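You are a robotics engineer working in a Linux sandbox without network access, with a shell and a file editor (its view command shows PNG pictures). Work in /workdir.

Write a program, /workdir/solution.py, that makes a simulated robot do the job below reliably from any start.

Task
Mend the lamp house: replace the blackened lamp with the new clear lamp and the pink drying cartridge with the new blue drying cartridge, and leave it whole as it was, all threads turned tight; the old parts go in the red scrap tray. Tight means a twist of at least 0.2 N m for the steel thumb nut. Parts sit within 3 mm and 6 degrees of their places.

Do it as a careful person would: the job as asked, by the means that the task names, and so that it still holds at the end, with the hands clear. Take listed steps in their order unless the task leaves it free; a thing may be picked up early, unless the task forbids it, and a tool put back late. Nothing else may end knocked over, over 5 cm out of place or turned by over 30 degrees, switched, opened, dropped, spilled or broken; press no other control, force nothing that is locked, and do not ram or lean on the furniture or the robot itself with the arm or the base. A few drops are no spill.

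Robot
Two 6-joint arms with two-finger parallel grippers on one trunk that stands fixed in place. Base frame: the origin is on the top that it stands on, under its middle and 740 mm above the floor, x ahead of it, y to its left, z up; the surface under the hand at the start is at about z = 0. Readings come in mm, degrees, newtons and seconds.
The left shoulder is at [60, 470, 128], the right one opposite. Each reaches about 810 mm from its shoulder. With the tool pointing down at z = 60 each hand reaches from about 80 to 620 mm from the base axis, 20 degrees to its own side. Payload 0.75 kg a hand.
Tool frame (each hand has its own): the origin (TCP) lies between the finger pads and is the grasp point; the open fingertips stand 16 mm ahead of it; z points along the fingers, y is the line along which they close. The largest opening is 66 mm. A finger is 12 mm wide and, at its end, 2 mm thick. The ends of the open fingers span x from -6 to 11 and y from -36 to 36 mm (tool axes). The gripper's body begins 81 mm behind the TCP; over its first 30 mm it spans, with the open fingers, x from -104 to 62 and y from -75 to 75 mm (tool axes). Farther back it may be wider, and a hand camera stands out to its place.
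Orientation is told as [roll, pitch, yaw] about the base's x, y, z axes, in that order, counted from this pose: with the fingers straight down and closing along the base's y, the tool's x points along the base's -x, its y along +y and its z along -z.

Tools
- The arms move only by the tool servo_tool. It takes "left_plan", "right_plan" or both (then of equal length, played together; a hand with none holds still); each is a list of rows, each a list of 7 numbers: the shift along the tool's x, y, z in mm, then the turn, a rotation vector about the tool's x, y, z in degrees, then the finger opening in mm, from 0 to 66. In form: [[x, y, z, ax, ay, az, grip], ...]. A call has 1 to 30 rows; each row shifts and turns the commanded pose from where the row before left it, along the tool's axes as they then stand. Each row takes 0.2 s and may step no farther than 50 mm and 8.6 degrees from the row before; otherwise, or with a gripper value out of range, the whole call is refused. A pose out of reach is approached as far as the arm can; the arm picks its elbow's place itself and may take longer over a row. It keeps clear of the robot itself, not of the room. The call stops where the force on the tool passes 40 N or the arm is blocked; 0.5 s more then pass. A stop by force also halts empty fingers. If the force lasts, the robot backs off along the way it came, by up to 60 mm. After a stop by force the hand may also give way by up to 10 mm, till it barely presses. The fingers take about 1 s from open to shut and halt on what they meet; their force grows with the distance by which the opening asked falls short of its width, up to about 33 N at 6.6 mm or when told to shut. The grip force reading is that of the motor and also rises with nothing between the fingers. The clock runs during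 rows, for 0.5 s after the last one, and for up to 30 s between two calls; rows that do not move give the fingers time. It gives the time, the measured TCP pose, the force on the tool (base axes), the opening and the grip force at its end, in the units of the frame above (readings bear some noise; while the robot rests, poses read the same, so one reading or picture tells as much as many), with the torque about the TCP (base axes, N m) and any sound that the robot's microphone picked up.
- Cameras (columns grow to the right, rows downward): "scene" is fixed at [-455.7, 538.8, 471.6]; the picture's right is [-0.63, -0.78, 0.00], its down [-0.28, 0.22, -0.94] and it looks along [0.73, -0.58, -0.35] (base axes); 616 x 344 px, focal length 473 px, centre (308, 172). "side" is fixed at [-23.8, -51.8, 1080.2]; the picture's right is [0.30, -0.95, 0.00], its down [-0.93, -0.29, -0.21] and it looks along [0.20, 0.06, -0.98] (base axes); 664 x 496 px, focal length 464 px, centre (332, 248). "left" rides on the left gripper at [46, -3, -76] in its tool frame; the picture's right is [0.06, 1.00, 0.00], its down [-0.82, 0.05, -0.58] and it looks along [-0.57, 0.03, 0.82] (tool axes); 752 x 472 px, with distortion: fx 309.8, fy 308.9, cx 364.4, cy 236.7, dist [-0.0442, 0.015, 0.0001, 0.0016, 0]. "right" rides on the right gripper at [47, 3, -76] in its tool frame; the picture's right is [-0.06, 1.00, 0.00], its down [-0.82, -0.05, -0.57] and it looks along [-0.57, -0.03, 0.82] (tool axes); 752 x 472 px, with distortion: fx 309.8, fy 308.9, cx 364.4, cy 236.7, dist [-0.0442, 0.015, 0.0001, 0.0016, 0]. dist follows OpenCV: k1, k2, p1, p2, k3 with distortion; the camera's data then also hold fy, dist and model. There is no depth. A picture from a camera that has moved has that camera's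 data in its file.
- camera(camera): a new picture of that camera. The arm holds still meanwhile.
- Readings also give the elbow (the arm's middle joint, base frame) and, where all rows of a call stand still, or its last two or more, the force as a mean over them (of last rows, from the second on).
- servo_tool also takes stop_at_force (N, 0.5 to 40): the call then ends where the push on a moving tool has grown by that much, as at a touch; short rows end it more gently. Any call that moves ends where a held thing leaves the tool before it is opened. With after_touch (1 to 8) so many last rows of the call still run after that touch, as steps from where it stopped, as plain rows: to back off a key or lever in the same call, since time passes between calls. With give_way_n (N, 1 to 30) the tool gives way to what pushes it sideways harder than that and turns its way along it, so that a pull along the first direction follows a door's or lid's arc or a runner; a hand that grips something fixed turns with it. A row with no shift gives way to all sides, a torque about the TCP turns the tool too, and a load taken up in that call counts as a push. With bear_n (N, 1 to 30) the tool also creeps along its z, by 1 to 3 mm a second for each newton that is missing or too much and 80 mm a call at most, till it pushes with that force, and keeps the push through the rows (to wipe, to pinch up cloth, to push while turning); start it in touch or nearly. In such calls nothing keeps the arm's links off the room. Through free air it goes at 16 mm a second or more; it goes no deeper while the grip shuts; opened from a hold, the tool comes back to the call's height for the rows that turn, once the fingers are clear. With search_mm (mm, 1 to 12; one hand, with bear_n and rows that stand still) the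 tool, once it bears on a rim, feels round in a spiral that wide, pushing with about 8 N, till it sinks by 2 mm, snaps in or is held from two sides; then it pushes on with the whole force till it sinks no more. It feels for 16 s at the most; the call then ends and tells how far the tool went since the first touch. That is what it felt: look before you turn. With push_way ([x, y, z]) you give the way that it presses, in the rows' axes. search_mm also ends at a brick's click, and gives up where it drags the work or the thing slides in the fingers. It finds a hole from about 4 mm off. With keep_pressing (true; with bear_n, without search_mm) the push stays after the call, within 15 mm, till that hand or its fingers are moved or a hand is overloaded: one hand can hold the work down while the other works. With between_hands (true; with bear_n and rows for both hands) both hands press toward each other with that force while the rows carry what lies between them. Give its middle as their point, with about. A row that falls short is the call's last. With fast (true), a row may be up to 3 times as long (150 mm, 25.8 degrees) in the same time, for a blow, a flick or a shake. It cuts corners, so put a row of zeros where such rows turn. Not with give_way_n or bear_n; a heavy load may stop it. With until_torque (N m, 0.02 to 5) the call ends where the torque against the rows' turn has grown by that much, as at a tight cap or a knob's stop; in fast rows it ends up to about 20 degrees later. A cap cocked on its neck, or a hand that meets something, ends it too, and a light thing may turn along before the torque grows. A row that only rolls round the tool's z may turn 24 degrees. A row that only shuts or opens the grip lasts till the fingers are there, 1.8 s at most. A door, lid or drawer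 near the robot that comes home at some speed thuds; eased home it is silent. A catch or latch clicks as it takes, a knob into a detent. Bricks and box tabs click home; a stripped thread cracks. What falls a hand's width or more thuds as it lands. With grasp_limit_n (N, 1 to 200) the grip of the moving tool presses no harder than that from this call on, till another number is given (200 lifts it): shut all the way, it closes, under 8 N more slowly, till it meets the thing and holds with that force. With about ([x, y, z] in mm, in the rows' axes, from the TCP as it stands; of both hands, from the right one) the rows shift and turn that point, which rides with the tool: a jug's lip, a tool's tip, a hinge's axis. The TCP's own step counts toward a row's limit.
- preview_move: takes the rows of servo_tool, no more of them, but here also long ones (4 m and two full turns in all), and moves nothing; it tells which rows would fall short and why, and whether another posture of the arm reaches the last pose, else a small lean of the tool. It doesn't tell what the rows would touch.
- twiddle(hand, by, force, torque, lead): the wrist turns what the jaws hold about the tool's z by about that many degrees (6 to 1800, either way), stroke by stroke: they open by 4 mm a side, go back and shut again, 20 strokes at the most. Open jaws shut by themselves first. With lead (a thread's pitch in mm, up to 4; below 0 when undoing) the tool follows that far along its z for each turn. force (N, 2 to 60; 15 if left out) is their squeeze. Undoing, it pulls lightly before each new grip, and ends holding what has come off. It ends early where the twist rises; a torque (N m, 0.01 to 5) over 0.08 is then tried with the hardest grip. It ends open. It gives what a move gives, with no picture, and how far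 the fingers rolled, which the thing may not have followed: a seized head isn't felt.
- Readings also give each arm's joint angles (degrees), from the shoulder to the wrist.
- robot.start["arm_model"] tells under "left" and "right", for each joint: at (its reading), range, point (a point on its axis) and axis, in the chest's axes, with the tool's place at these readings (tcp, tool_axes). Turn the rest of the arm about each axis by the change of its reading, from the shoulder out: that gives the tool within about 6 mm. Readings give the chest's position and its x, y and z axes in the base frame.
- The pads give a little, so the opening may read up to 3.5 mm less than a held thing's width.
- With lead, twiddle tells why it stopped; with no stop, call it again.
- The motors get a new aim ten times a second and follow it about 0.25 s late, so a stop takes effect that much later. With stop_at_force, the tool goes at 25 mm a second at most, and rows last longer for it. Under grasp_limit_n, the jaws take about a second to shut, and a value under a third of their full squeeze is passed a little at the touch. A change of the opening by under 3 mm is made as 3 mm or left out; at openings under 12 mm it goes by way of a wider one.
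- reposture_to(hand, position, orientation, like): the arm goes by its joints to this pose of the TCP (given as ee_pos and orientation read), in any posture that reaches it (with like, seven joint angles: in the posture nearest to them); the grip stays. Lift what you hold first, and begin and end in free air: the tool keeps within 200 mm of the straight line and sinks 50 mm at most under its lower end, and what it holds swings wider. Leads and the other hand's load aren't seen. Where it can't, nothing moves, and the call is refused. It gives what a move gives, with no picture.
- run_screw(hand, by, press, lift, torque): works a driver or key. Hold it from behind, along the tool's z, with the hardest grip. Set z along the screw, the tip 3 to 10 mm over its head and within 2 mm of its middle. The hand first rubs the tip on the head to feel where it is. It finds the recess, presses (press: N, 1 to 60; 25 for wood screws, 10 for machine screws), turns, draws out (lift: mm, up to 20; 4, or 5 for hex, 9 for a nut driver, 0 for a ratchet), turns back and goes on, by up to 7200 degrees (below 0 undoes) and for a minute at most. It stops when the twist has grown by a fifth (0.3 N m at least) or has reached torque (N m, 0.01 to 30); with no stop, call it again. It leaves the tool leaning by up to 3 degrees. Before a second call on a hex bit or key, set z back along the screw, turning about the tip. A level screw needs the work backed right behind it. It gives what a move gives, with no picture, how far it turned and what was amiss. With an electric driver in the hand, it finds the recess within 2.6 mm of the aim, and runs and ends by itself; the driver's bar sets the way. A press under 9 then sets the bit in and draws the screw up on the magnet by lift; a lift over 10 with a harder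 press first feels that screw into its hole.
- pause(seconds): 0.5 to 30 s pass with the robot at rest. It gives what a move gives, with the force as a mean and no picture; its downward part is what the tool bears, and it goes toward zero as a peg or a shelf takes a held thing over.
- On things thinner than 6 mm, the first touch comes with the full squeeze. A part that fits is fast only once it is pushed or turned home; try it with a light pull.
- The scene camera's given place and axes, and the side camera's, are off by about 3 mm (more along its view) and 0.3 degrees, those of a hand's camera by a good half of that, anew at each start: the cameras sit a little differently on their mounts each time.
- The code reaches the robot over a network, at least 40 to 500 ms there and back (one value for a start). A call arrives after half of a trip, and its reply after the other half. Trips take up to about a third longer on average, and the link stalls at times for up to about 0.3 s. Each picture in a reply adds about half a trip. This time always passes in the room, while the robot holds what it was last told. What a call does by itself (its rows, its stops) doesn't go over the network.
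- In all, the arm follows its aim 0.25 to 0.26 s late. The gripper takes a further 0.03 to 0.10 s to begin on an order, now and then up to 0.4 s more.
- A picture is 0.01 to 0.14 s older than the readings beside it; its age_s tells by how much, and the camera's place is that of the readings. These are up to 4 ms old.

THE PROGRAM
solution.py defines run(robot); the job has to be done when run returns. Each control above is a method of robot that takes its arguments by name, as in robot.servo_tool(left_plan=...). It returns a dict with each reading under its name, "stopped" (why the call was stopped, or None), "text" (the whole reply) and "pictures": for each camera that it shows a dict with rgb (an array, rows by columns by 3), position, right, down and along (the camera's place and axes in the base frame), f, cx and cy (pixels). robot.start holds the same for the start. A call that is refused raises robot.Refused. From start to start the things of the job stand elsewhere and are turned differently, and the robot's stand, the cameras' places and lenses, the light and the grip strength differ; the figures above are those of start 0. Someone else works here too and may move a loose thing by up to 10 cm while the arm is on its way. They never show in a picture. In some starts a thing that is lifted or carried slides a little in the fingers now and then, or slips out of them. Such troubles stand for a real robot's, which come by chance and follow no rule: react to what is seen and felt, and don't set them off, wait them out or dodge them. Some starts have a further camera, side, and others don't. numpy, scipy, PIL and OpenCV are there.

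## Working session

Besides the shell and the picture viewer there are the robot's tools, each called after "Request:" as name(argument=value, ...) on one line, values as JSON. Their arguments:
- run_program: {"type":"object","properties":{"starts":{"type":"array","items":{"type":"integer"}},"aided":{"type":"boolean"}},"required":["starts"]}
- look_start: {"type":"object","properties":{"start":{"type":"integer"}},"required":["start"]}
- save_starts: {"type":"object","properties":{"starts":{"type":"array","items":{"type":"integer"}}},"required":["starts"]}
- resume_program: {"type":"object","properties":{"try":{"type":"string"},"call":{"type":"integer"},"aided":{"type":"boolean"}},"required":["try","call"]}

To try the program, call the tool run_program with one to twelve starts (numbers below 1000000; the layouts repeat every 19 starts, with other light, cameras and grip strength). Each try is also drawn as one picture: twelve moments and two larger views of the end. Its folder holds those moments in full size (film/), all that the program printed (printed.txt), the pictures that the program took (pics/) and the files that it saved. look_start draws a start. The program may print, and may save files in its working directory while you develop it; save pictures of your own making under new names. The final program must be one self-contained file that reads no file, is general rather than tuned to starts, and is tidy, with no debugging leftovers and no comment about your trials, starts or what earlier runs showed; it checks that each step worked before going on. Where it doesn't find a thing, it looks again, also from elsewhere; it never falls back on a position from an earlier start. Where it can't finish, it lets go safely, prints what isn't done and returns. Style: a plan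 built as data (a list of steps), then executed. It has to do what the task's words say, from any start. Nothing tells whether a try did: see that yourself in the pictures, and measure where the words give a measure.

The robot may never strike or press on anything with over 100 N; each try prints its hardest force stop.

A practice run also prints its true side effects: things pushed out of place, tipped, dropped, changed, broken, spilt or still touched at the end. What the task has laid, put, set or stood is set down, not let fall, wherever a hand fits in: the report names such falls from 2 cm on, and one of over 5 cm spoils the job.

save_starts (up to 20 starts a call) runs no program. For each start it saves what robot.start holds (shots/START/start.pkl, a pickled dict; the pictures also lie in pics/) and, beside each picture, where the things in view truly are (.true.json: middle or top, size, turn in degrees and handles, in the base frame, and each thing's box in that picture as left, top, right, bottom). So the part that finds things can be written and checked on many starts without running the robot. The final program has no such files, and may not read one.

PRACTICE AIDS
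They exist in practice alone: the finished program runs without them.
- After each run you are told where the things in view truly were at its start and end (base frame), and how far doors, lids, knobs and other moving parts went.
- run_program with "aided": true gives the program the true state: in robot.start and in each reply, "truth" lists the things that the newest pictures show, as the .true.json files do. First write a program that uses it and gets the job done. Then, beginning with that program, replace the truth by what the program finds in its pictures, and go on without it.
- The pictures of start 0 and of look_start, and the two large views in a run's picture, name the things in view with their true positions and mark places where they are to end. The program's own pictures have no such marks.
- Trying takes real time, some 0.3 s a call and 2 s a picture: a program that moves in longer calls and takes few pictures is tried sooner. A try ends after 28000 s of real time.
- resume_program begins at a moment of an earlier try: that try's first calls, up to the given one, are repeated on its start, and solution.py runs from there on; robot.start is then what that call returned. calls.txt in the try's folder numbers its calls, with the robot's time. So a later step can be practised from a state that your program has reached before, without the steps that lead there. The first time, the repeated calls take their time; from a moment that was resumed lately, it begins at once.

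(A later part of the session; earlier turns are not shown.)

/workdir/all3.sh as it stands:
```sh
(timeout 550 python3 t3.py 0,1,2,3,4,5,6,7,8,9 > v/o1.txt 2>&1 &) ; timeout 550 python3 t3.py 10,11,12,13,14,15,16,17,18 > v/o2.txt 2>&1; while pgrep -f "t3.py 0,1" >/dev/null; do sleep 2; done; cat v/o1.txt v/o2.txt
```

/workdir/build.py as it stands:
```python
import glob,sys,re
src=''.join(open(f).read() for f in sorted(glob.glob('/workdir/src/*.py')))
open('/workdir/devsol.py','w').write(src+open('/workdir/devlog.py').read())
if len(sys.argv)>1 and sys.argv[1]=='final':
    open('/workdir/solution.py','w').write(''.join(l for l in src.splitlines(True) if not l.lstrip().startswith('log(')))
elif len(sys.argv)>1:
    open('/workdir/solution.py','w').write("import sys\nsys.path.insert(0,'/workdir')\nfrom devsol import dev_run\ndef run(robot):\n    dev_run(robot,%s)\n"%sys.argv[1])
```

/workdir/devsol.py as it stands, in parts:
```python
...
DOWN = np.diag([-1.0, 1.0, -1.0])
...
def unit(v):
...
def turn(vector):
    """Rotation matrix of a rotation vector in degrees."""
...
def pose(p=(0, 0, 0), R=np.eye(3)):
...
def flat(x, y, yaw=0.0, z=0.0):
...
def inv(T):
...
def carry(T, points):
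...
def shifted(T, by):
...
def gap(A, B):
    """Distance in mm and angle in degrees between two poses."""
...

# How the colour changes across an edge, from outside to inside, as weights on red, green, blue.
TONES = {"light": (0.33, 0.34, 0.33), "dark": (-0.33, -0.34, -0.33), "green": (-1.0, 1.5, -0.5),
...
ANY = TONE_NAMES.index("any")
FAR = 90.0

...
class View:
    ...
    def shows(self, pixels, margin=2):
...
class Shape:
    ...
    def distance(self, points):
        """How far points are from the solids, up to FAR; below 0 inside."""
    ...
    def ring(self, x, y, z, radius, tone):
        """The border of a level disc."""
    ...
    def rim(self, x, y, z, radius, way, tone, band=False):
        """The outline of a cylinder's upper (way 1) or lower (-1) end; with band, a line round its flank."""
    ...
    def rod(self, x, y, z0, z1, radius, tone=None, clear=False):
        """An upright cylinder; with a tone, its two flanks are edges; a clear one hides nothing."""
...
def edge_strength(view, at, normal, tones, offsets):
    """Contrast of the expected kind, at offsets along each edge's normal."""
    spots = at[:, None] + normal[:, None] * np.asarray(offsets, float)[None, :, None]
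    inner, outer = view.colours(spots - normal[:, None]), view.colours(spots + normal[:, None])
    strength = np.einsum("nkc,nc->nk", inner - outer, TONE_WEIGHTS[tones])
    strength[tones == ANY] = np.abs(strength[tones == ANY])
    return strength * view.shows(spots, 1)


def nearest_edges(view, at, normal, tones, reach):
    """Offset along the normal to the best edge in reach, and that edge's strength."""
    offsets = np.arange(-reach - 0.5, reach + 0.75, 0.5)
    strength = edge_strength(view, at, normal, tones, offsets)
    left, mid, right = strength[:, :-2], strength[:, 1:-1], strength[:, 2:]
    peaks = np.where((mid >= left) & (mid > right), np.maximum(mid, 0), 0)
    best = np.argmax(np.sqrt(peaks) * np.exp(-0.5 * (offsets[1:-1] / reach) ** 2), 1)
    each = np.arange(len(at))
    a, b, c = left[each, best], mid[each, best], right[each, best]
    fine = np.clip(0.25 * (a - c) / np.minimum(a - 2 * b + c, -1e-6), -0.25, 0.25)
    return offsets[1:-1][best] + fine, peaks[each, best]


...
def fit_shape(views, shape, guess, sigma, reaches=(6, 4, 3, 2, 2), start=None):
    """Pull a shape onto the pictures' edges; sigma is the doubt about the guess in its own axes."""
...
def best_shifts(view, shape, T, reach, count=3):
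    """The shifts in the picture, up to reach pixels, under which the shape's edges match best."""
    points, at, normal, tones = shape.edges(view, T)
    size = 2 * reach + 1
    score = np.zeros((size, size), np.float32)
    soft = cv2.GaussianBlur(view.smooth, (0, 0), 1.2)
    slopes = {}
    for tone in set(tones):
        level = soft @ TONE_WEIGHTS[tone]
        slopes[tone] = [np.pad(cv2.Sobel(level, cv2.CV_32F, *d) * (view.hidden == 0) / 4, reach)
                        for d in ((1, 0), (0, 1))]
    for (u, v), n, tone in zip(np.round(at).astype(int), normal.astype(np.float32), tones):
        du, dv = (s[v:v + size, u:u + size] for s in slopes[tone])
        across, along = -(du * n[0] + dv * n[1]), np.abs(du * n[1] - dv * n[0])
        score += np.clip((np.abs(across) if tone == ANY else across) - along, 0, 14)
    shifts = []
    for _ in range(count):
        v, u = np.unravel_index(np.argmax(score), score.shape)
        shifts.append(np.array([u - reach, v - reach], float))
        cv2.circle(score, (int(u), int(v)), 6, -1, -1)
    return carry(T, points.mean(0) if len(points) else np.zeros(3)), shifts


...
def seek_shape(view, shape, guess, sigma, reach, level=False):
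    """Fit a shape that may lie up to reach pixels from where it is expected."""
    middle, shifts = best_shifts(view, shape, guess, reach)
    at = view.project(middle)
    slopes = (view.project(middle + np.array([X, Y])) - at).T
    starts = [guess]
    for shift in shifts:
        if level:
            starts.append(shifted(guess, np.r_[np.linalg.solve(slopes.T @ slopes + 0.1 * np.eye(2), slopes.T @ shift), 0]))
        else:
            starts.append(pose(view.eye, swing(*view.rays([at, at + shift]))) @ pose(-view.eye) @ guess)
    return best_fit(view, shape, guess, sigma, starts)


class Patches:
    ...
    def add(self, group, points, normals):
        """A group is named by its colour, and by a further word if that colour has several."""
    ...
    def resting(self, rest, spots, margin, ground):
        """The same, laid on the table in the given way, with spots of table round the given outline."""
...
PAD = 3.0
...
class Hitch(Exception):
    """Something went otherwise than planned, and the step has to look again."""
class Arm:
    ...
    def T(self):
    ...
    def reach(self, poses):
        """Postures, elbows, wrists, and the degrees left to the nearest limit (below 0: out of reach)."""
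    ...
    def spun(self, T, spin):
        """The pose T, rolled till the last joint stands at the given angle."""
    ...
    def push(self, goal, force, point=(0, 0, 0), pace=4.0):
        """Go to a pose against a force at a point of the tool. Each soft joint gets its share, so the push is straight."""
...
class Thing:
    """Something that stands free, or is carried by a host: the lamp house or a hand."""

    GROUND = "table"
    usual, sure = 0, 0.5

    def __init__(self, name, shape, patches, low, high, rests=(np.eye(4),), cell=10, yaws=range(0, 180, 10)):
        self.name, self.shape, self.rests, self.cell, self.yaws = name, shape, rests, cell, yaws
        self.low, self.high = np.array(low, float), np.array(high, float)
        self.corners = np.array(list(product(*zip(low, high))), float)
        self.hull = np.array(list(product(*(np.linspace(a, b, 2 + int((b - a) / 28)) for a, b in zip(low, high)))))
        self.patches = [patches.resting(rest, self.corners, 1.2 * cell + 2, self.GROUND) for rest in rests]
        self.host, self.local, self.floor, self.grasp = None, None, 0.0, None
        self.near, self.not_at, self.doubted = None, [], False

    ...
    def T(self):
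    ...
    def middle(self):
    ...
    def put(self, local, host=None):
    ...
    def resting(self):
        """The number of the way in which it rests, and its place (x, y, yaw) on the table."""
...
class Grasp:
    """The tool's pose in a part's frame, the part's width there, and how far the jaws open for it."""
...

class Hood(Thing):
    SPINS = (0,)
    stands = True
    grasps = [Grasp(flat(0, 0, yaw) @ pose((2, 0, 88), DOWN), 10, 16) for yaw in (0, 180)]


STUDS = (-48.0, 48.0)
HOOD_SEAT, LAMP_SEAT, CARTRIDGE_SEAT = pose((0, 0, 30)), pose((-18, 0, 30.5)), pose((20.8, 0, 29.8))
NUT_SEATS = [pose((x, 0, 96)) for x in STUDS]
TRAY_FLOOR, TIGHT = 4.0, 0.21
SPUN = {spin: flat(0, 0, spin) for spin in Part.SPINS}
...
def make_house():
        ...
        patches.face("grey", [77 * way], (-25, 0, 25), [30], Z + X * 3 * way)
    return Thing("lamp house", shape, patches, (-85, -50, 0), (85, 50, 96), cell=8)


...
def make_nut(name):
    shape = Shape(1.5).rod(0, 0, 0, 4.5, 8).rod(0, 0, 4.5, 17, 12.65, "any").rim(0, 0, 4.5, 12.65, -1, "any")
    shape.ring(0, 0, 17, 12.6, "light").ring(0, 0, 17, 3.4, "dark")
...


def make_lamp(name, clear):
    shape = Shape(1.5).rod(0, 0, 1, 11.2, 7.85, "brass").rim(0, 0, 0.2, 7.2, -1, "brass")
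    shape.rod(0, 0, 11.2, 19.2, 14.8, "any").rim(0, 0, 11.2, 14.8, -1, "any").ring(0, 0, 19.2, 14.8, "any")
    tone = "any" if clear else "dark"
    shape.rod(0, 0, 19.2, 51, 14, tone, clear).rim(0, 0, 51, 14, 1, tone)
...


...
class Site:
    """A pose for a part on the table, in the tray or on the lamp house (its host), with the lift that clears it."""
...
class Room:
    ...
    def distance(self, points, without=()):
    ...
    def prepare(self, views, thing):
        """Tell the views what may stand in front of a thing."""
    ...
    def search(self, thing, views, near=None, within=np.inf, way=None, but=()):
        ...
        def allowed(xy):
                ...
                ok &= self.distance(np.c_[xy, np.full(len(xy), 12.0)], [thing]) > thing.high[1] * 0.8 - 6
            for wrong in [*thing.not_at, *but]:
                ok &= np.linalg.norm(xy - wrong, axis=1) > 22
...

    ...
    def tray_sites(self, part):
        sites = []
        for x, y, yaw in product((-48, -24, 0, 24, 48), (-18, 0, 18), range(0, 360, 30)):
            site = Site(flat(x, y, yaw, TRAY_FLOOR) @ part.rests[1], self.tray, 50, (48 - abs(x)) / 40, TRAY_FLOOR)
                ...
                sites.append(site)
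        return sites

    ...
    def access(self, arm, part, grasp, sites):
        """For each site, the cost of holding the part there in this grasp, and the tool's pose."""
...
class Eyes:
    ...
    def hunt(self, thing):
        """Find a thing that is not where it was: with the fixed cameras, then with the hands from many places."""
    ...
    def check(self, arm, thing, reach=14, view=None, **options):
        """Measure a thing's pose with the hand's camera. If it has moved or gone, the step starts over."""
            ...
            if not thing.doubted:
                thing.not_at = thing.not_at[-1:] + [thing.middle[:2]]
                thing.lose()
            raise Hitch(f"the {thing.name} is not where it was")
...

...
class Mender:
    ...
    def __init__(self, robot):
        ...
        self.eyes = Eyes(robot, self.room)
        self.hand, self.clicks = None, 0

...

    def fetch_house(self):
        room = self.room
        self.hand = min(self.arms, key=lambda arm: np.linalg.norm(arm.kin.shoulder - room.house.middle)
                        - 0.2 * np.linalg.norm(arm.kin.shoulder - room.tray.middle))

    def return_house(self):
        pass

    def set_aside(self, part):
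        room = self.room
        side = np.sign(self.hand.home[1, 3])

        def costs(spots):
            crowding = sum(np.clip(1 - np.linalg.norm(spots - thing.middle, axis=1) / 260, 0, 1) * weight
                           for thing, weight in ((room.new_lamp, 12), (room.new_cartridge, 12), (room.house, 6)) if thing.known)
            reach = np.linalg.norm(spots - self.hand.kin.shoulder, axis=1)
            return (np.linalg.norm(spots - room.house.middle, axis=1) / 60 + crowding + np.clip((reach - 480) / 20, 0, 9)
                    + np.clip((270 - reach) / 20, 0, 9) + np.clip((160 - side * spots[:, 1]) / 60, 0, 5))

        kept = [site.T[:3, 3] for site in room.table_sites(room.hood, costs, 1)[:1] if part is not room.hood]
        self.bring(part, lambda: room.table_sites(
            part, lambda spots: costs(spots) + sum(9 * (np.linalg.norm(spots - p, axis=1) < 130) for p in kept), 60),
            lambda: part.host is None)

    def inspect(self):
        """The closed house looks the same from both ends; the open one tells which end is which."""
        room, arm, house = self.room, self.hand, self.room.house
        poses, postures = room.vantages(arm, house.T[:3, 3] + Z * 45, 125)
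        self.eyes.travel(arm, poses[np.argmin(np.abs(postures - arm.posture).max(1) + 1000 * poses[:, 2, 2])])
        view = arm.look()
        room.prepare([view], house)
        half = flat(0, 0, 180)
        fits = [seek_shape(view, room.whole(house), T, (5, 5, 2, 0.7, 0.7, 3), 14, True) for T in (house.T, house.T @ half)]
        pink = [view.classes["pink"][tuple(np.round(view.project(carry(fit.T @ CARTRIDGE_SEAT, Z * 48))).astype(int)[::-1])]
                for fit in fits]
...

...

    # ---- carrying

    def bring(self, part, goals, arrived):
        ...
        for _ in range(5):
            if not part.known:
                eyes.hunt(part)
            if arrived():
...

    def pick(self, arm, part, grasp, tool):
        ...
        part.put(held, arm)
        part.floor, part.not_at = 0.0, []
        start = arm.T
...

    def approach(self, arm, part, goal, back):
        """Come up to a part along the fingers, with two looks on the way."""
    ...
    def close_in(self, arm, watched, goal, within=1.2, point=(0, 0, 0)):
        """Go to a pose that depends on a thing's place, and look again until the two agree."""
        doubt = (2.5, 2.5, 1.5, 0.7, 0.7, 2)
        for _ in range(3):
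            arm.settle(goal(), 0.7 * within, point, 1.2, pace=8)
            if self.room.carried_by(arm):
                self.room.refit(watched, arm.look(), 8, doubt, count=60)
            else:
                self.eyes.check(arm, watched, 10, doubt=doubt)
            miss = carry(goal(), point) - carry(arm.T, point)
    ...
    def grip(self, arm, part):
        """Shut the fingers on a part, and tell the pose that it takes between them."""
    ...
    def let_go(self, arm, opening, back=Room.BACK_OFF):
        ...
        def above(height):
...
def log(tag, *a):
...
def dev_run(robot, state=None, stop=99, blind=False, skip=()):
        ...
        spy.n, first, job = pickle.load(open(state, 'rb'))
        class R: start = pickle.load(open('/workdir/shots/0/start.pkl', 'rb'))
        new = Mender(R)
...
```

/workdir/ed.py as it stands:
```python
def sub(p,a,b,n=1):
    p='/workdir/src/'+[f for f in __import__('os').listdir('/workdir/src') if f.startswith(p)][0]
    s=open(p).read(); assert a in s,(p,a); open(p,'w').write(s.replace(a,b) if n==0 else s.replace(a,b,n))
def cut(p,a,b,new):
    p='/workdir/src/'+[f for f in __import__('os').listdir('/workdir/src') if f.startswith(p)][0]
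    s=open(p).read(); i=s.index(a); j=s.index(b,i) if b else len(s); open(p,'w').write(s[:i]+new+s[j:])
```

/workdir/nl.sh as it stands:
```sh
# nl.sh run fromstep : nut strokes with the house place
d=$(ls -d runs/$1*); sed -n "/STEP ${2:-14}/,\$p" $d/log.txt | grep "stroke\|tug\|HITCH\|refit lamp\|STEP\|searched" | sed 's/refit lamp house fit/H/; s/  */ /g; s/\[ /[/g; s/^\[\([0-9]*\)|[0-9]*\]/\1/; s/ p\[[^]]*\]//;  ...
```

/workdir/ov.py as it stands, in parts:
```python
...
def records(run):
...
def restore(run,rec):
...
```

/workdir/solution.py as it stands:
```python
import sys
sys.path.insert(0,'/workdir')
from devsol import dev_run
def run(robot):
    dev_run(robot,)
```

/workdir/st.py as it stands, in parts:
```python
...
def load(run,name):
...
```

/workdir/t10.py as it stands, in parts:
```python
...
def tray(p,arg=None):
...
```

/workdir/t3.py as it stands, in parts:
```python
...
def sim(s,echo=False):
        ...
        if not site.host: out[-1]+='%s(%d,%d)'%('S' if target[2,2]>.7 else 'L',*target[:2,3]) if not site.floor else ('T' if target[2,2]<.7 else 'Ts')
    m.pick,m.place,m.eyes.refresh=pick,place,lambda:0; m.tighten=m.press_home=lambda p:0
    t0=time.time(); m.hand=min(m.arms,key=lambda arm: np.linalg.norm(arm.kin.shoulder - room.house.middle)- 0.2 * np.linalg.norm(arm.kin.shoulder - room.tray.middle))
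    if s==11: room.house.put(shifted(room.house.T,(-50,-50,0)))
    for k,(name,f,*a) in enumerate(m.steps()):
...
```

```bash
cd /workdir && cat > /tmp/e2.py <<'EOF'
import sys; sys.path.insert(0,'/workdir')
from ed import *
cut('b','# How the colour changes','FAR = 90.0','''# The ways in which the colour may change across an edge, from outside to inside, as weights on red, green, blue.
LIGHT, DARK, COOL = (0.33, 0.34, 0.33), (-0.33, -0.34, -0.33), (-1.6, 0.0, 1.6)
TONES = {"light": [LIGHT], "dark": [DARK], "green": [(-1.0, 1.5, -0.5)], "cool": [COOL], "blue": [(-1.0, -0.3, 1.0)],
         "red": [(1.0, -1.0, -0.3)], "brass": [(1.0, 0.3, -1.3)], "any": [LIGHT, DARK], "neutral": [LIGHT, DARK, COOL]}
TONE_NAMES = list(TONES)
TONE_WEIGHTS = np.array([(ways * 3)[:3] for ways in TONES.values()], np.float32)
''')
cut('b','    strength = np.einsum("nkc,nc->nk"','\n\ndef nearest_edges','''    return np.einsum("nkc,nwc->nkw", inner - outer, TONE_WEIGHTS[tones]).max(2) * view.shows(spots, 1)
''')
cut('b','    slopes = {}\n','    shifts = []','''    slopes = [np.pad(cv2.Sobel(soft, cv2.CV_32F, *d) * (view.hidden == 0)[..., None] / 4, [(reach,) * 2] * 2 + [(0, 0)])
              for d in ((1, 0), (0, 1))]
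    for (u, v), n, tone in zip(np.round(at).astype(int), normal.astype(np.float32), tones):
        du, dv = (s[v:v + size, u:u + size] @ TONE_WEIGHTS[tone, :len(TONES[TONE_NAMES[tone]])].T for s in slopes)
        score += np.clip((-(du * n[0] + dv * n[1]) - np.abs(du * n[1] - dv * n[0])).max(2), 0, 14)
''')
sub('d','''    shape.rod(0, 0, 11.2, 19.2, 14.8, "any").rim(0, 0, 11.2, 14.8, -1, "any").ring(0, 0, 19.2, 14.8, "any")
    tone = "any" if clear else "dark"''','''    shape.rod(0, 0, 11.2, 19.2, 14.8, "neutral").rim(0, 0, 11.2, 14.8, -1, "neutral").ring(0, 0, 19.2, 14.8, "any")
    tone = "neutral" if clear else "dark"''')
sub('d','12.65, "any").rim(0, 0, 4.5, 12.65, -1, "any")','12.65, "neutral").rim(0, 0, 4.5, 12.65, -1, "neutral")')
sub('d','self.near, self.not_at, self.doubted = None, [], False','self.near, self.doubted = None, False')
sub('e','for wrong in [*thing.not_at, *but]:','for wrong in but:')
sub('f','''                thing.not_at = thing.not_at[-1:] + [thing.middle[:2]]
''','')
sub('g','part.floor, part.not_at = 0.0, []','part.floor = 0.0')
sub('g','            if not part.known:\n                eyes.hunt(part)','            if not part.known or not (part.host or part.grasp):\n                eyes.hunt(part)')
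cut('e','        for x, y, yaw in product((-48, -24','        return sites','''        for x, y, yaw in product(range(-54, 55, 18), (-20, 0, 20), range(0, 360, 30)):
            site = Site(flat(x, y, yaw, TRAY_FLOOR) @ part.rests[1], self.tray, 50, max(36 - abs(x), 0) / 3, TRAY_FLOOR)
            axis = carry(site.T, np.outer(np.linspace(0.1, 0.9, 5), Z * part.high[2]))
            if self.distance(axis + Z * 4, [part]).min() > part.high[0] + 3:
                sites.append(site)
''')
EOF
cp devsol.py /tmp/devsol_old.py; python3 /tmp/e2.py && python3 build.py && cat > /tmp/cmp.py <<'EOF'
import sys; sys.path.insert(0,'/workdir')
from ov import *
name,tag=sys.argv[1:3]
for run in sorted(glob.glob('runs/03[79]_*')):
    if not os.path.exists(run+'/fits.pkl'): continue
    seen=set(); out=[]
    for rec in records(run):
        if rec['name']==name and rec['tag']==tag and rec['pic'] not in seen and len(out)<9:
            job,arm,view,thing=restore(run,rec); seen.add(rec['pic'])
            if tag=='refit':
                job.room.prepare([view],thing); rest=thing.rests[thing.resting()[0]]
                f=seek_shape(view,thing.shape,rec['guess'],np.abs(np.reshape((5,5,2,.7,.7,4),(2,3))@rest[:3,:3]).ravel(),14,True)
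            else: f=fit_shape([view],thing.shape,rec['guess'],np.abs(np.array([(3.5, 0.4, 3.5), (0.6, 3.5, 0.6)]) @ (inv(arm.T)@rec['guess'])[:3, :3]).ravel(),start=rec['fit'])
            out.append('%s:%.2f/%d(%.1f)'%(rec['pic'],f.share,f.count,gap(f.T,rec['fit'])[0]))
    print(run[5:],' '.join(out))
EOF
python3 /tmp/cmp.py "clear lamp" refit; python3 /tmp/cmp.py "clear lamp" "in hand"; grep -h "refit clear lamp" runs/039_start1/log.txt runs/039_start2/log.txt | cut -c1-50
```

```text
037_start0 256:0.30/86(15.5) 260:0.79/260(0.1) 262:0.74/242(0.1) 269:0.71/218(0.2) 281:0.77/259(0.1) 287:0.68/220(5.1) 291:0.68/217(0.0) 298:0.65/202(0.1) 304:0.63/197(0.3)
037_start1 286:0.82/260(0.3) 289:0.78/248(0.4) 293:0.77/235(0.5) 299:0.82/254(0.9)
037_start10 274:0.73/255(0.1) 276:0.77/261(0.0) 282:0.75/249(0.0) 295:0.70/240(0.0) 302:0.68/217(0.2) 306:0.65/206(2.0) 313:0.64/196(0.2)
037_start2 
037_start8 277:0.75/215(0.1) 279:0.76/216(0.3) 287:0.82/230(0.0) 300:0.78/225(0.1) 305:0.83/266(0.7) 308:0.81/258(1.0) 312:0.78/241(0.5)
037_start9 048:0.81/243(0.0) 152:0.81/128(0.4) 214:0.84/287(0.6) 241:0.00/0(0.0) 264:0.76/217(0.0) 267:0.73/208(0.0) 269:0.75/212(0.1) 277:0.75/212(0.0) 288:0.79/227(0.0)
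039_start1 295:0.81/257(0.5) 299:0.80/257(1.1) 302:0.62/194(0.7)
039_start12 045:0.00/0(0.0) 319:0.44/141(0.2) 332:0.38/129(1.4) 334:0.32/101(0.7) 380:0.37/43(0.4) 382:0.33/106(0.6) 385:0.36/123(9.8) 387:0.33/106(0.4) 433:0.28/41(19.5)
039_start2 261:0.70/199(0.0) 263:0.81/229(0.0) 266:0.85/240(0.0) 278:0.65/187(0.4) 284:0.72/232(0.8) 288:0.70/226(0.3) 291:0.74/199(0.1)
039_start6 266:0.35/121(7.2) 269:0.72/243(0.0) 274:0.72/240(0.0) 286:0.66/230(0.0) 290:0.65/207(0.3) 293:0.62/200(0.1) 299:0.44/116(0.1) 307:0.21/29(13.3) 313:0.31/55(1.3)
039_start7 285:0.79/252(0.3) 289:0.76/243(0.0) 293:0.69/214(0.0)
039_start9 048:0.81/246(0.0) 159:0.84/99(0.2) 234:0.83/260(0.2) 260:0.62/15(2.2) 288:0.77/222(0.0) 292:0.76/217(0.1) 301:0.74/209(0.0) 313:0.77/222(0.0) 318:0.66/211(0.5)
037_start0 273:0.78/213(0.0) 275:0.76/207(0.0) 307:0.70/182(0.0) 309:0.80/218(0.1) 312:0.80/217(0.0)
037_start1 303:0.61/152(0.0) 305:0.77/186(0.1) 308:0.72/177(0.0)
037_start10 285:0.71/207(0.0) 288:0.74/217(0.0) 316:0.62/155(0.0) 319:0.63/157(0.0) 322:0.68/168(0.0)
037_start2 
037_start8 290:0.86/216(0.0) 292:0.88/221(0.0) 315:0.67/166(0.1) 318:0.81/200(0.0) 321:0.79/196(0.0)
037_start9 280:0.86/218(0.0) 282:0.83/211(0.0) 311:0.58/149(0.1) 313:0.60/157(0.1) 316:0.74/197(0.0)
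039_start1 305:0.65/170(0.0) 308:0.80/176(0.0) 310:0.73/192(0.0)
039_start12 
039_start2 269:0.79/199(0.0) 271:0.83/209(0.0) 295:0.66/170(0.1) 297:0.83/184(0.0) 299:0.75/164(0.0)
039_start6 277:0.73/218(0.0) 279:0.73/220(0.1)
039_start7 296:0.67/163(0.0) 299:0.91/224(0.0) 301:0.82/201(0.0)
039_start9 304:0.89/224(0.0) 306:0.86/217(0.0) 328:0.67/173(0.0) 331:0.63/139(0.1) 333:0.71/184(0.0)
[259|295] refit clear lamp fit 0.64/205 [ 1.2  0.4
[263|299] refit clear lamp fit 0.64/205 [ 1.2 -0.4
[266|302] refit clear lamp fit 0.68/214 [ 1.8 -0. 
[226|261] refit clear lamp fit 0.63/180 [-2.4 -0.8
[228|263] refit clear lamp fit 0.77/218 [-1.4 -0.2
[230|266] refit clear lamp fit 0.85/240 [-1.5 -0.3
[242|278] refit clear lamp fit 0.54/156 [-2.2 -1. 
[248|284] refit clear lamp fit 0.60/194 [0.6 0.7 2
[252|288] refit clear lamp fit 0.61/197 [ 0.   0.2
[255|291] refit clear lamp fit 0.72/222 [0.3 0.  0
```

```bash
cd /workdir && S=1 python3 ov.py 039_start6 293:0 299:0; sed -n '/\[25[0-9]|/,/\[262|/p' runs/039_start6/log.txt | cut -c1-180 | head -12
```

```text
[250|288] plan clear lamp left g38 c0.9->[120.  -4.  30.]H 5.11
[252|290] refit clear lamp fit 0.61/194 [-3.7  1.5 -1.1] [-0.5 -0.5  0. ] @[-61.3 180.4  10.8] T:err[-9.3  4.6 -3.5] tilt 90.5/92
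[252|290] refit holder fit 1.00/225 [ 2.1  0.8 -2.8] [-0.4  0.2  0.3] @[  7.4 245.5  -2.8]
[252|290] approach 25.54 7.06
[255|293] refit clear lamp fit 0.58/186 [-2.9  0.1  0.8] [ 0.2 -0.6  0. ] @[-62.1 180.4  11.6] T:err[-10.1   4.6  -2.7] tilt 90.6/92
[261|299] refit clear lamp fit 0.43/115 [-1.7 -0.3  2.1] [-0.5 -0.7 -0. ] @[-64.2 180.2  12.8] T:err[-12.2   4.6  -1.6] tilt 90.7/92
[261|299] refit clear lamp fit 0.45/121 [-1.9 -0.6  2.7] [-1.  -0.2  0. ] @[-64.8 179.8  12.6] T:err[-12.8   4.5  -1.5] tilt 90.2/92
[261|299] search clear lamp 0 None 0.00
[261|299] search clear lamp 1 [-72.8 188.7 230. ] 0.32
[261|299] HITCH the clear lamp is not where it was
[263|301] search clear lamp 1 [-77.6 161.2 201.9] 1.13
[265|303] search clear lamp 0 [-58.3 181.8 240.6] -0.15
```

View /workdir/v/a.png

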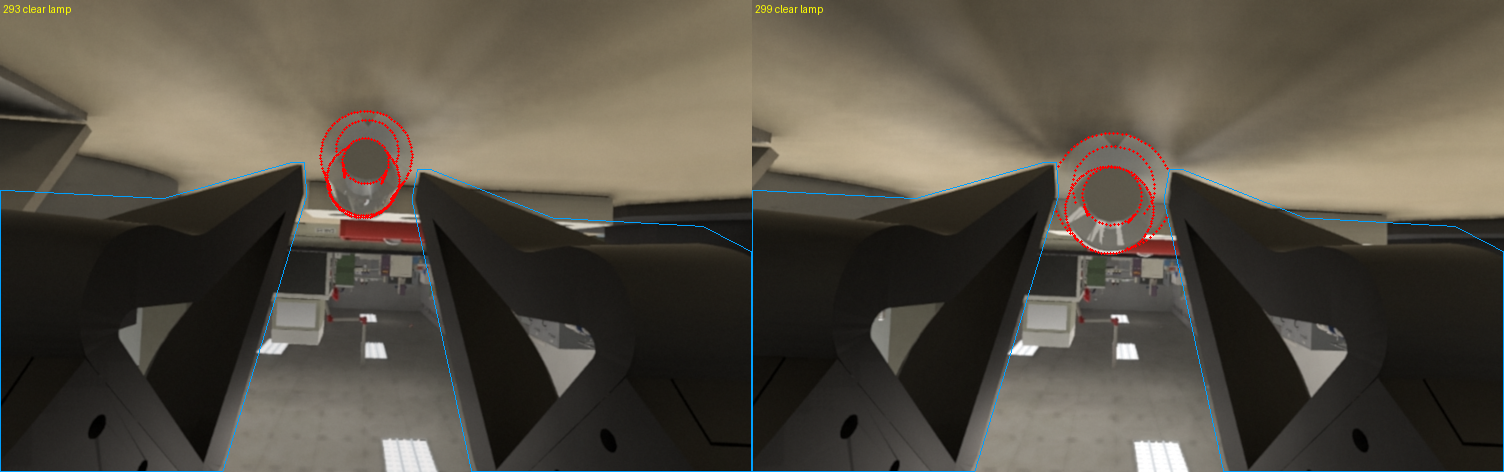

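```bash
cd /workdir && python3 - <<'EOF'
from ed import *
sub('g','self.eyes.check(arm, watched, 10, doubt=doubt)','self.eyes.check(arm, watched, 10, doubt=doubt, share=0.32 if isinstance(watched, Part) else 0.45)')
EOF
bash nl.sh 039_start1 5 | grep -v "^[0-9]* STEP [789]\|STEP 1[0-2]" | cut -c1-90
```

```text
sed: read error on runs/039_start1: Is a directory
```

```bash
cd /workdir && sed -i 's/d=$(ls -d runs\/$1\*)/d=runs\/$1/' nl.sh; bash nl.sh 039_start1 5 | cut -c1-95
```

```text
30 STEP 5 take off a thumb nut cpu 15 wall 84 
42 stroke -329.03 0.65 w25.0 F[1.7 -2. 7. ] M-0.15]  @[190.2 115.4 0. ]
49 stroke -329.49 0.99 w25.0 F[3.6 -2.4 1.8] M-0.07]  @[190.5 115.6 0.2]
59 stroke -329.59 0.75 w25.0 F[2.2 -4.4 -0.4] M-0.11]  @[192.1 117.8 0.2]
70 stroke -329.55 1.01 w25.0 F[3.9 -3.1 1.4] M-0.12]  @[193.4 119.4 0.1]
90 stroke -329.68 1.12 w25.0 F[2.1 -4.6 -2.4] M-0.04]  @[195.1 122.6 -0.1]
100 stroke -329.03 1.36 w25.0 F[4.1 -5.7 -7.4] M-0.12]  @[195.2 122.5 0.1]
114 stroke -329.02 14.31 w25.0 F[1.3 0.4 -3.6] M-0.07]  @[195.6 123.9 -0.1]
115 tug 30.85 w25.0 F[1.1 -0.7 -4.1] M-0.05]  
125 STEP 6 take off a thumb nut cpu 23 wall 284 
135 stroke -329.20 0.75 w24.2 F[1.6 -1.4 4.6] M-0.06]  @[195.7 125.4 0.2]
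141 stroke -329.39 0.96 w24.2 F[1.5 -1.8 0.1] M-0.1]  @[195.6 125.3 -0.2]
152 stroke -329.54 0.76 w24.2 F[1.2 0.8 2.1] M-0.07]  @[195.3 126.5 -0.3]
160 stroke -329.27 0.85 w24.2 F[0.7 -3.5 4.5] M-0.11]  @[195.2 126.3 -0.2]
167 stroke -329.38 1.34 w25.0 F[3.7 -7.1 -4.6] M-0.09]  @[195.1 126.2 -0.3]
180 stroke -329.80 1.64 w25.0 F[2.9 -6.5 -5. ] M-0.06]  @[194.9 127.7 -0.2]
181 tug 1.65 w25.0 F[1.5 -6.1 -8.3] M-0.07]  
194 stroke -329.31 10.33 w25.0 F[1. -0.4 -5. ] M-0.07]  @[195.1 129.8 0.9]
195 tug 24.47 w25.0 F[1.1 -0.5 -4.3] M-0.11]  
205 STEP 7 take off the hood cpu 31 wall 445 
225 STEP 8 tell the lamp from the cartridge cpu 36 wall 478 @[195.3 131.8 0.2]
227 STEP 9 put the blackened lamp in the tray cpu 37 wall 481 
254 STEP 10 fit the clear lamp cpu 39 wall 534 @[195.7 129.2 0.8]
290 STEP 11 put the pink cartridge in the tray cpu 44 wall 592 @[195.1 130.3 1.3]
330 STEP 12 fit the blue cartridge cpu 48 wall 659 @[192. 132.9 3. ]
409 STEP 13 put on the hood cpu 58 wall 796 @[195.2 131.4 0.1]
441 STEP 14 put on and tighten a thumb nut cpu 60 wall 846 @[195.8 132.3 -0.5]
465 first stroke 329.67 -1.71 w25.0 F[0.6 -2.9 3.2] M0.1]  @[194.9 132.5 0.2]
466 tug 0.00 w25.0 F[0.7 -5.4 -4.2] M0.05]  
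474 stroke 329.53 0.92 w25.0 F[0.5 -0.3 6.7] M0.07]  @[194.9 133.1 0.3]
482 stroke 329.14 1.83 w25.0 F[0.8 -3.8 0.4] M0.08]  @[194.7 133. 0.4]
491 stroke 329.46 2.75 w24.6 F[1.3 -0.8 2.3] M0.12]  @[194.5 133.7 0.3]
498 stroke 329.38 3.66 w24.6 F[0. -2.9 -0.4] M0.09]  @[194.9 133.6 0.4]
504 stroke 328.45 4.58 w24.6 F[0.8 -3.5 3.1] M0.1]  @[194.5 134.4 0.3]
511 stroke 259.89 5.49 w24.6 F[1. -0.2 0. ] M-0.36]  @[194.4 134.4 0.2]
520 stroke 5.41 6.21 w24.6 F[1.6 0.4 0.1] M-0.26]  @[195. 134.4 0.4]
522 STEP 15 put on and tighten a thumb nut cpu 66 wall 1065 
526 HITCH the thumb nut has moved 
551 first stroke 328.06 -1.62 w24.2 F[0.9 -4.1 3.2] M0.1]  @[193.8 134.2 -0.2]
552 tug 0.21 w24.2 F[0.1 -0.7 -5.8] M0.04]  
561 stroke 329.23 0.91 w24.2 F[2.1 -2.6 5. ] M0.08]  @[194.7 135.4 0.3]
568 stroke 329.47 1.83 w24.6 F[2.6 -2.5 1.3] M0.11]  @[194.8 135.8 0.6]
579 stroke 329.45 2.74 w25.0 F[1.3 -1.2 0.7] M0.12]  @[195.6 137. 0.5]
589 stroke 329.54 3.66 w25.0 F[0.4 -1.5 -0.1] M0.06]  @[197.2 138.9 0.4]
600 stroke 329.47 4.57 w25.0 F[2. -3.3 -0.3] M0.09]  @[198.6 141.1 0.4]
611 stroke 275.61 5.49 w24.6 F[2.1 -1.3 2. ] M-0.34]  @[199.9 143.6 0.4]
621 stroke 2.40 6.25 w24.6 F[2.2 -1. 3.1] M-0.3]  @[201.1 144.9 -0.4]
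623 STEP 16 put the lamp house back cpu 74 wall 1273 
623 STEP 17 take the hands clear cpu 74 wall 1273 
```

```bash
cd /workdir
cat > /tmp/e3.py <<'EOF'
import sys; sys.path.insert(0,'/workdir')
from ed import *
sub('d','''    GROUND = "table"
    usual, sure = 0, 0.5
''','''    GROUND, SPINS = "table", (0,)
    usual, sure, stands = 0, 0.5, True
''')
cut('d','class Hood(Thing):','STUDS =','''class Hood(Thing):
    grasps = [Grasp(flat(0, 0, yaw) @ pose((2, 0, 88), DOWN), 10, 16) for yaw in (0, 180)]


class House(Thing):
    grasps = [Grasp(flat(0, 0, yaw) @ pose(Z * 103, turn(Y * lean) @ DOWN) @ pose((-PAD, 0, -16)), 10, 16, abs(lean) / 20)
              for yaw, lean in product((0, 180), (0, -15, 15, -30, 30))]


''')
sub('d','return Thing("lamp house", shape, patches, (-85, -50, 0), (85, 50, 96), cell=8)','return House("lamp house", shape, patches, (-85, -50, 0), (85, 50, 96), cell=8)')
cut('g','    def fetch_house(self):','    def set_aside','''    def fetch_house(self):
        """Choose the hand for the nuts, and slide the lamp house the least way that lets it reach both from above."""
        room, house = self.room, self.room.house
        arm = self.hand = min(self.arms, key=lambda a: np.linalg.norm(a.kin.shoulder - house.middle)
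                              - 0.2 * np.linalg.norm(a.kin.shoulder - room.tray.middle))
        if self.origin is None:
            self.origin = self.last = house.T

        def in_reach(shift, spare):
            tops = [carry(house.T @ seat, Z * 64) + shift for seat in NUT_SEATS]
            return arm.reach([arm.spun(pose(top + spare * unit((top - arm.kin.shoulder) * (1, 1, 0)), DOWN), 0)
                              for top in tops])[3].min() > 0

        for _ in range(3):
            if in_reach(0, 0):
                return
            shifts = sorted(product(range(-120, 121, 12), range(-120, 121, 12), [0]), key=np.linalg.norm)
            shift = next((s for s in shifts if in_reach(s, 16) and room.distance(
                carry(house.T, house.hull) + np.linspace(0.3, 1, 4)[:, None, None] * s, [house]).min() > 8), None)
            if shift is None:
                break
            self.slide_house(shifted(house.T, shift))
        raise Hitch("the thumb nuts are out of reach")

    def return_house(self):
        """Undo the way that the hands have moved the lamp house, if it is worth it."""
        for far, angle in ((25, 15), (30, 18), (35, 22)):
            self.track()
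            if (np.array(gap(self.room.house.T, self.origin)) < (far, angle)).all():
                return
            self.slide_house(self.origin)
        raise Hitch("the lamp house is not back in its place")

''')
sub('g','''    # ---- carrying
''','''    # ---- sliding the lamp house

    def track(self):
        """When someone else has moved the lamp house, the place where it belongs moves with it."""
        now = self.room.house.T
        if max(gap(self.last, now)) > 22:
            self.origin = now @ inv(self.last) @ self.origin
        self.last = now

    def slide_house(self, goal):
        room, arm, house = self.room, self.hand, self.room.house
        costs = [room.access(arm, house, grasp, [Site(house.T), Site(goal)])[0].sum() for grasp in house.grasps]
        if np.isinf(min(costs)):
            raise Hitch("the handle of the lamp house is out of reach")
        grasp = house.grasp = house.grasps[int(np.argmin(costs))]
        arm.grip = grasp.opening
        self.approach(arm, house, lambda: house.T @ grasp.T, room.BACK_OFF)
        self.close_in(arm, house, lambda: house.T @ grasp.T)
        self.grip(arm, house)
        held = inv(arm.T) @ house.T
        arm.push(goal @ inv(held), 8 * unit(goal[:3, 3] - house.T[:3, 3]), pace=3)
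        log("slid", arm)
        arm.push(arm.T, 0 * Z)
        house.put(arm.T @ held)
        house.put(flat(*house.resting()[1]))
        self.let_go(arm, grasp.opening)
        try:
            self.eyes.check(arm, house, 30)
        finally:
            self.last = house.T

    # ---- carrying
''')
sub('g','self.hand, self.clicks = None, 0','self.hand, self.origin, self.last, self.clicks = None, None, None, 0')
sub('g','''        doubt = (2.5, 2.5, 1.5, 0.7, 0.7, 2)
        for _ in range(3):
''','''        doubt = (2.5, 2.5, 1.5, 0.7, 0.7, 2)
        self.track()
        for _ in range(3):
''')
EOF
python3 /tmp/e3.py && python3 build.py "skip=range(5,16)" && sed -i 's/for shift in//' t3.py && bash all3.sh
```

```text
Traceback (most recent call last):
  File "/workdir/t3.py", line 44, in <module>
    for s in sys.argv[1].split(','): sim(int(s),len(sys.argv)>2)
                                     ~~~^^^^^^^^^^^^^^^^^^^^^^^^
  File "/workdir/t3.py", line 41, in sim
    try: f(*a); out.append('|')
         ~^^^^
  File "/workdir/devsol.py", line 1638, in fit
    self.bring(part, lambda: [self.room.house_site(part, seat)], lambda: part.host is self.room.house)
    ~~~~~~~~~~^^^^^^^^^^^^^^^^^^^^^^^^^^^^^^^^^^^^^^^^^^^^^^^^^^^^^^^^^^^^^^^^^^^^^^^^^^^^^^^^^^^^^^^^
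  File "/workdir/devsol.py", line 1685, in bring
    eyes.hunt(part)
    ~~~~~~~~~^^^^^^
  File "/workdir/devsol.py", line 1486, in hunt
    room, views = self.room, self.fixed_views()
                             ~~~~~~~~~~~~~~~~^^
  File "/workdir/devsol.py", line 1337, in fixed_views
    return [View(self.robot.camera(camera=name)["pictures"][name]) for name in self.cameras]
                 ^^^^^^^^^^^^^^^^^
AttributeError: type object 'R' has no attribute 'camera'
Traceback (most recent call last):
  File "/workdir/t3.py", line 44, in <module>
    for s in sys.argv[1].split(','): sim(int(s),len(sys.argv)>2)
                                     ~~~^^^^^^^^^^^^^^^^^^^^^^^^
  File "/workdir/t3.py", line 41, in sim
    try: f(*a); out.append('|')
         ~^^^^
  File "/workdir/devsol.py", line 1638, in fit
    self.bring(part, lambda: [self.room.house_site(part, seat)], lambda: part.host is self.room.house)
    ~~~~~~~~~~^^^^^^^^^^^^^^^^^^^^^^^^^^^^^^^^^^^^^^^^^^^^^^^^^^^^^^^^^^^^^^^^^^^^^^^^^^^^^^^^^^^^^^^^
  File "/workdir/devsol.py", line 1685, in bring
    eyes.hunt(part)
    ~~~~~~~~~^^^^^^
  File "/workdir/devsol.py", line 1486, in hunt
    room, views = self.room, self.fixed_views()
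                             ~~~~~~~~~~~~~~~~^^
  File "/workdir/devsol.py", line 1337, in fixed_views
    return [View(self.robot.camera(camera=name)["pictures"][name]) for name in self.cameras]
                 ^^^^^^^^^^^^^^^^^
AttributeError: type object 'R' has no attribute 'camera'
```

Request:
run_program(starts=[11,30], aided=true)

```text
start 11: the program ran to its end; ended at 132 s after 64 calls; force stops 0; side effects: none; picture: runs/040_start11/film.png
truly, at the start (base frame, mm): lamp house base middle [459.0, -74.0, 52.0], turned 55.0 degrees; lamp hood middle [455.0, -71.0, 75.0], turned 55.0 degrees; blue drying cartridge middle [222.0, 245.0, 10.0], turned -103.0 degrees; clear lamp middle [424.0, 88.0, 14.0], turned 28.0 degrees; steel thumb nut middle [427.0, -110.0, 104.0], turned 55.0 degrees; steel thumb nut middle [483.0, -32.0, 104.0], turned 55.0 degrees; lamp scrap top [470.0, 240.0, 4.0], turned 90.0 degrees; leaflet middle [186.0, -118.0, 133.0], turned 86.0 degrees; spares holder middle [320.0, 240.0, 10.0], turned 90.0 degrees; red scrap tray middle [470.0, 240.0, 15.0], turned 90.0 degrees
truly, at the end (base frame, mm): lamp house base middle [454.0, -77.0, 52.0], turned 54.0 degrees; lamp hood middle [450.0, -75.0, 75.0], turned 54.0 degrees; blue drying cartridge middle [222.0, 245.0, 10.0], turned -103.0 degrees; clear lamp middle [424.0, 88.0, 14.0], turned 28.0 degrees; steel thumb nut middle [422.0, -114.0, 104.0], turned 54.0 degrees; steel thumb nut middle [478.0, -36.0, 104.0], turned 54.0 degrees; lamp scrap top [470.0, 240.0, 4.0], turned 90.0 degrees; spares holder middle [320.0, 240.0, 10.0], turned 90.0 degrees; leaflet middle [186.0, -118.0, 133.0], turned 86.0 degrees; red scrap tray middle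 [470.0, 240.0, 15.0], turned 90.0 degrees
DONE
calls 64 wall 197 cpu 19

start 30: the program ran to its end; ended at 153 s after 64 calls; force stops 0; side effects: none; picture: runs/040_start30/film.png
truly, at the start (base frame, mm): lamp house base middle [459.0, -74.0, 52.0], turned 55.0 degrees; lamp hood middle [455.0, -71.0, 75.0], turned 55.0 degrees; blue drying cartridge middle [222.0, 245.0, 10.0], turned -104.0 degrees; clear lamp middle [424.0, 88.0, 14.0], turned 28.0 degrees; steel thumb nut middle [427.0, -111.0, 104.0], turned 55.0 degrees; steel thumb nut middle [483.0, -32.0, 104.0], turned 55.0 degrees; lamp scrap top [470.0, 240.0, 4.0], turned 90.0 degrees; leaflet middle [186.0, -118.0, 133.0], turned 86.0 degrees; spares holder middle [320.0, 240.0, 10.0], turned 90.0 degrees; red scrap tray middle [470.0, 240.0, 15.0], turned 90.0 degrees
truly, at the end (base frame, mm): lamp house base middle [454.0, -77.0, 52.0], turned 54.0 degrees; lamp hood middle [450.0, -74.0, 75.0], turned 54.0 degrees; blue drying cartridge middle [222.0, 245.0, 10.0], turned -104.0 degrees; clear lamp middle [424.0, 88.0, 14.0], turned 28.0 degrees; steel thumb nut middle [422.0, -114.0, 104.0], turned 54.0 degrees; steel thumb nut middle [478.0, -36.0, 104.0], turned 54.0 degrees; lamp scrap top [470.0, 240.0, 4.0], turned 90.0 degrees; spares holder middle [320.0, 240.0, 10.0], turned 90.0 degrees; leaflet middle [186.0, -118.0, 133.0], turned 86.0 degrees; red scrap tray middle [470.0, 240.0, 15.0], turned 90.0 degrees
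DONE
calls 64 wall 207 cpu 19
```

```bash
cd /workdir && sed -n '/STEP 4/,$p' runs/040_start11/log.txt | cut -c1-170; sed -i 's/m.pick,m.place,m.eyes.refresh=pick,place,lambda:0;/m.pick,m.place,m.eyes.refresh,m.eyes.hunt=pick,place,lambda:0,lambda t:0;/; s/(-50,-50,0)/(-48,-48,0)/' t3.py; bash all3.sh
```

```text
[29|039] STEP 4 bring the lamp house within reach cpu 15 wall 61
[31|042] refit lamp house fit 0.81/352 [-0.2  0.1 -0.1] [-0.1  0.1  0.1] @[460.5 -73.1  -0.1]
[31|042] refit clear lamp fit 0.82/173 [-0.3 -5.   8.9] [-7.3 -0.   0. ] @[414.7 110.   14.2] T:err[ 7.1 -0.6  0.2] tilt 90.0/92
[31|042] approach 32.76 35.00
[34|045] refit lamp house fit 0.73/283 [ 0.3 -0.   0.3] [-0.2 -0.  -0.1] @[460.6 -72.9   0.3]
[38|050] refit lamp house fit 0.69/223 [-0.2  0.3  0.1] [0.  0.1 0. ] @[460.3 -72.9   0.1]
[38|050] miss [0.1 0.5 0.7]
[39|050] grip lamp house 9.60
[41|050] slid p[ 402.6 -122.7  118.9] w9.6 F[19.6 15.  -0.6] M[-0.08, 0.16, -0.05] 
[45|059] refit lamp house fit 0.81/367 [-0.5  0.1 -0.1] [-0.1  0.1 -0. ] @[ 404.7 -121.    -0.1]
[45|059] STEP 16 put the lamp house back cpu 17 wall 122
[47|061] refit lamp house fit 0.85/365 [0.2 0.5 0. ] [-0.1  0.   0. ] @[ 404.4 -120.6    0. ]
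[47|061] approach 45.44 35.00
[50|064] refit lamp house fit 0.72/283 [-0.4 -0.1  0.2] [-0.1  0.2 -0. ] @[ 404.2 -121.     0.2]
[57|073] refit lamp house fit 0.66/216 [ 0.4 -0.3  0.3] [-0.3  0.   0. ] @[ 404.7 -120.9    0.3]
[57|073] miss [ 0.5  0.2 -1. ]
[58|073] grip lamp house 9.60
[59|073] slid p[454.6 -76.4 119.8] w9.6 F[-23.2 -20.4   1.4] M[0.07, -0.16, -0.1] 
[63|080] refit lamp house fit 0.82/358 [ 1.1 -0.2  0.2] [-0.   0.1 -0.2] @[454.6 -76.    0.2]
[63|080] STEP 17 take the hands clear cpu 18 wall 193
0 l0S(180,330) | l0S(120,300) | l0S(0,240) | r46T | r66**L(196,-144) l38u | r46uT | l66 | l0 | l0 | l0 | rows 565 20s
1 l0S(180,270) | l0S(270,210) | l0S(30,240) | r46T | l38u | l55uT | r115*L(159,-72) l38u | l0 | l0 | l0 | rows 492 19s
2 l0S(180,330) | l0S(240,210) | l0S(0,240) | r46T | r46u | r46T | l46u | l0 | l0 | l0 | rows 493 14s
3 l0S(0,180) | l0S(240,300) | l0S(120,240) | r46uT | r90L(62,-90) r38u | r46uT | r90L(66,-90) r38u | l0 | l0 | l0 | rows 592 21s
4 l0S(30,210) | l0S(-30,150) | l0S(210,270) | r46uT | l55u | r46uT | r55u | l0 | l0 | l0 | rows 531 15s
5 l0S(180,270) | l0S(270,240) | l0S(30,210) | r46T | r90L(226,-84) l46u | l55T | r66 | l0 | l0 | l0 | rows 544 19s
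6 r0S(120,-240) | r0S(150,-300) | r0S(-30,-240) | l46uT | l90uL(-65,166) l38u | l55T | r66u | r0 | r0 | r0 | rows 481 16s
7 r0S(150,-240) | r0S(90,-300) | r0S(-120,-300) | r46uT | l132*L(-180,208) r46u | l46T | l46 | r0 | r0 | r0 | rows 654 21s
8 l0S(-30,300) | l0S(30,300) | l0S(210,270) | r46T | l90L(264,44) l38u | l55T | l38u | l0 | l0 | l0 | rows 472 21s
9 l0S(240,270) | l0S(150,270) | l0S(30,210) | r46T | l90L(125,-15) r38u | l55uT | l66 | l0 | l0 | l0 | rows 511 18s
10 l0S(-30,240) | l0S(-30,300) | l0S(210,300) | r46T | r90uL(65,-104) l38u | l55uT | l55u | l0 | l0 | l0 | rows 460 18s
11 r0S(330,-240) | r0S(-30,-330) | r0S(0,-180) | r55uL(360,88) l90T | l90L(474,74) r46u | l66T | l66u | r0 | r0 | r0 | rows 687 26s
12 l0S(240,270) | l0S(150,270) | l0S(30,210) | l55uT | r46u | r46T | r46u | l0 | l0 | l0 | rows 439 15s
13 l0S(0,180) | l0S(240,150) | l0S(120,240) | r46T | r90L(24,-106) r38u | r46uT | r90*L(300,-126) r46u | l0 | l0 | l0 | rows 503 18s
14 l0S(-30,120) | l0S(-30,270) | l0S(210,300) | l46uT | l46u | l38uL(96,30) r55T | l90L(129,-72) l38u | l0 | l0 | l0 | rows 566 26s
15 l0S(0,180) | l0S(240,180) | l0S(120,240) | r46uT | r90L(344,-144) r38u | r46uT | r90L(288,-69) r38u | l0 | l0 | l0 | rows 571 21s
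16 l0S(30,210) | l0S(-30,150) | l0S(210,270) | r46T | r66u | r46uT | l90L(144,210) l46 | l0 | l0 | l0 | rows 493 18s
17 l0S(30,210) | l0S(30,120) | l0S(180,270) | r46T | r46 | l55T | r46L(270,-204) l46 | l0 | l0 | l0 | rows 554 16s
18 l0S(210,300) | l0S(-30,270) | l0S(30,150) | r55T | r55 | l55uT | l90L(99,-72) l38u | l0 | l0 | l0 | rows 416 17s
```

```bash
cd /workdir && python3 build.py ""
```

```text
(no output)
```

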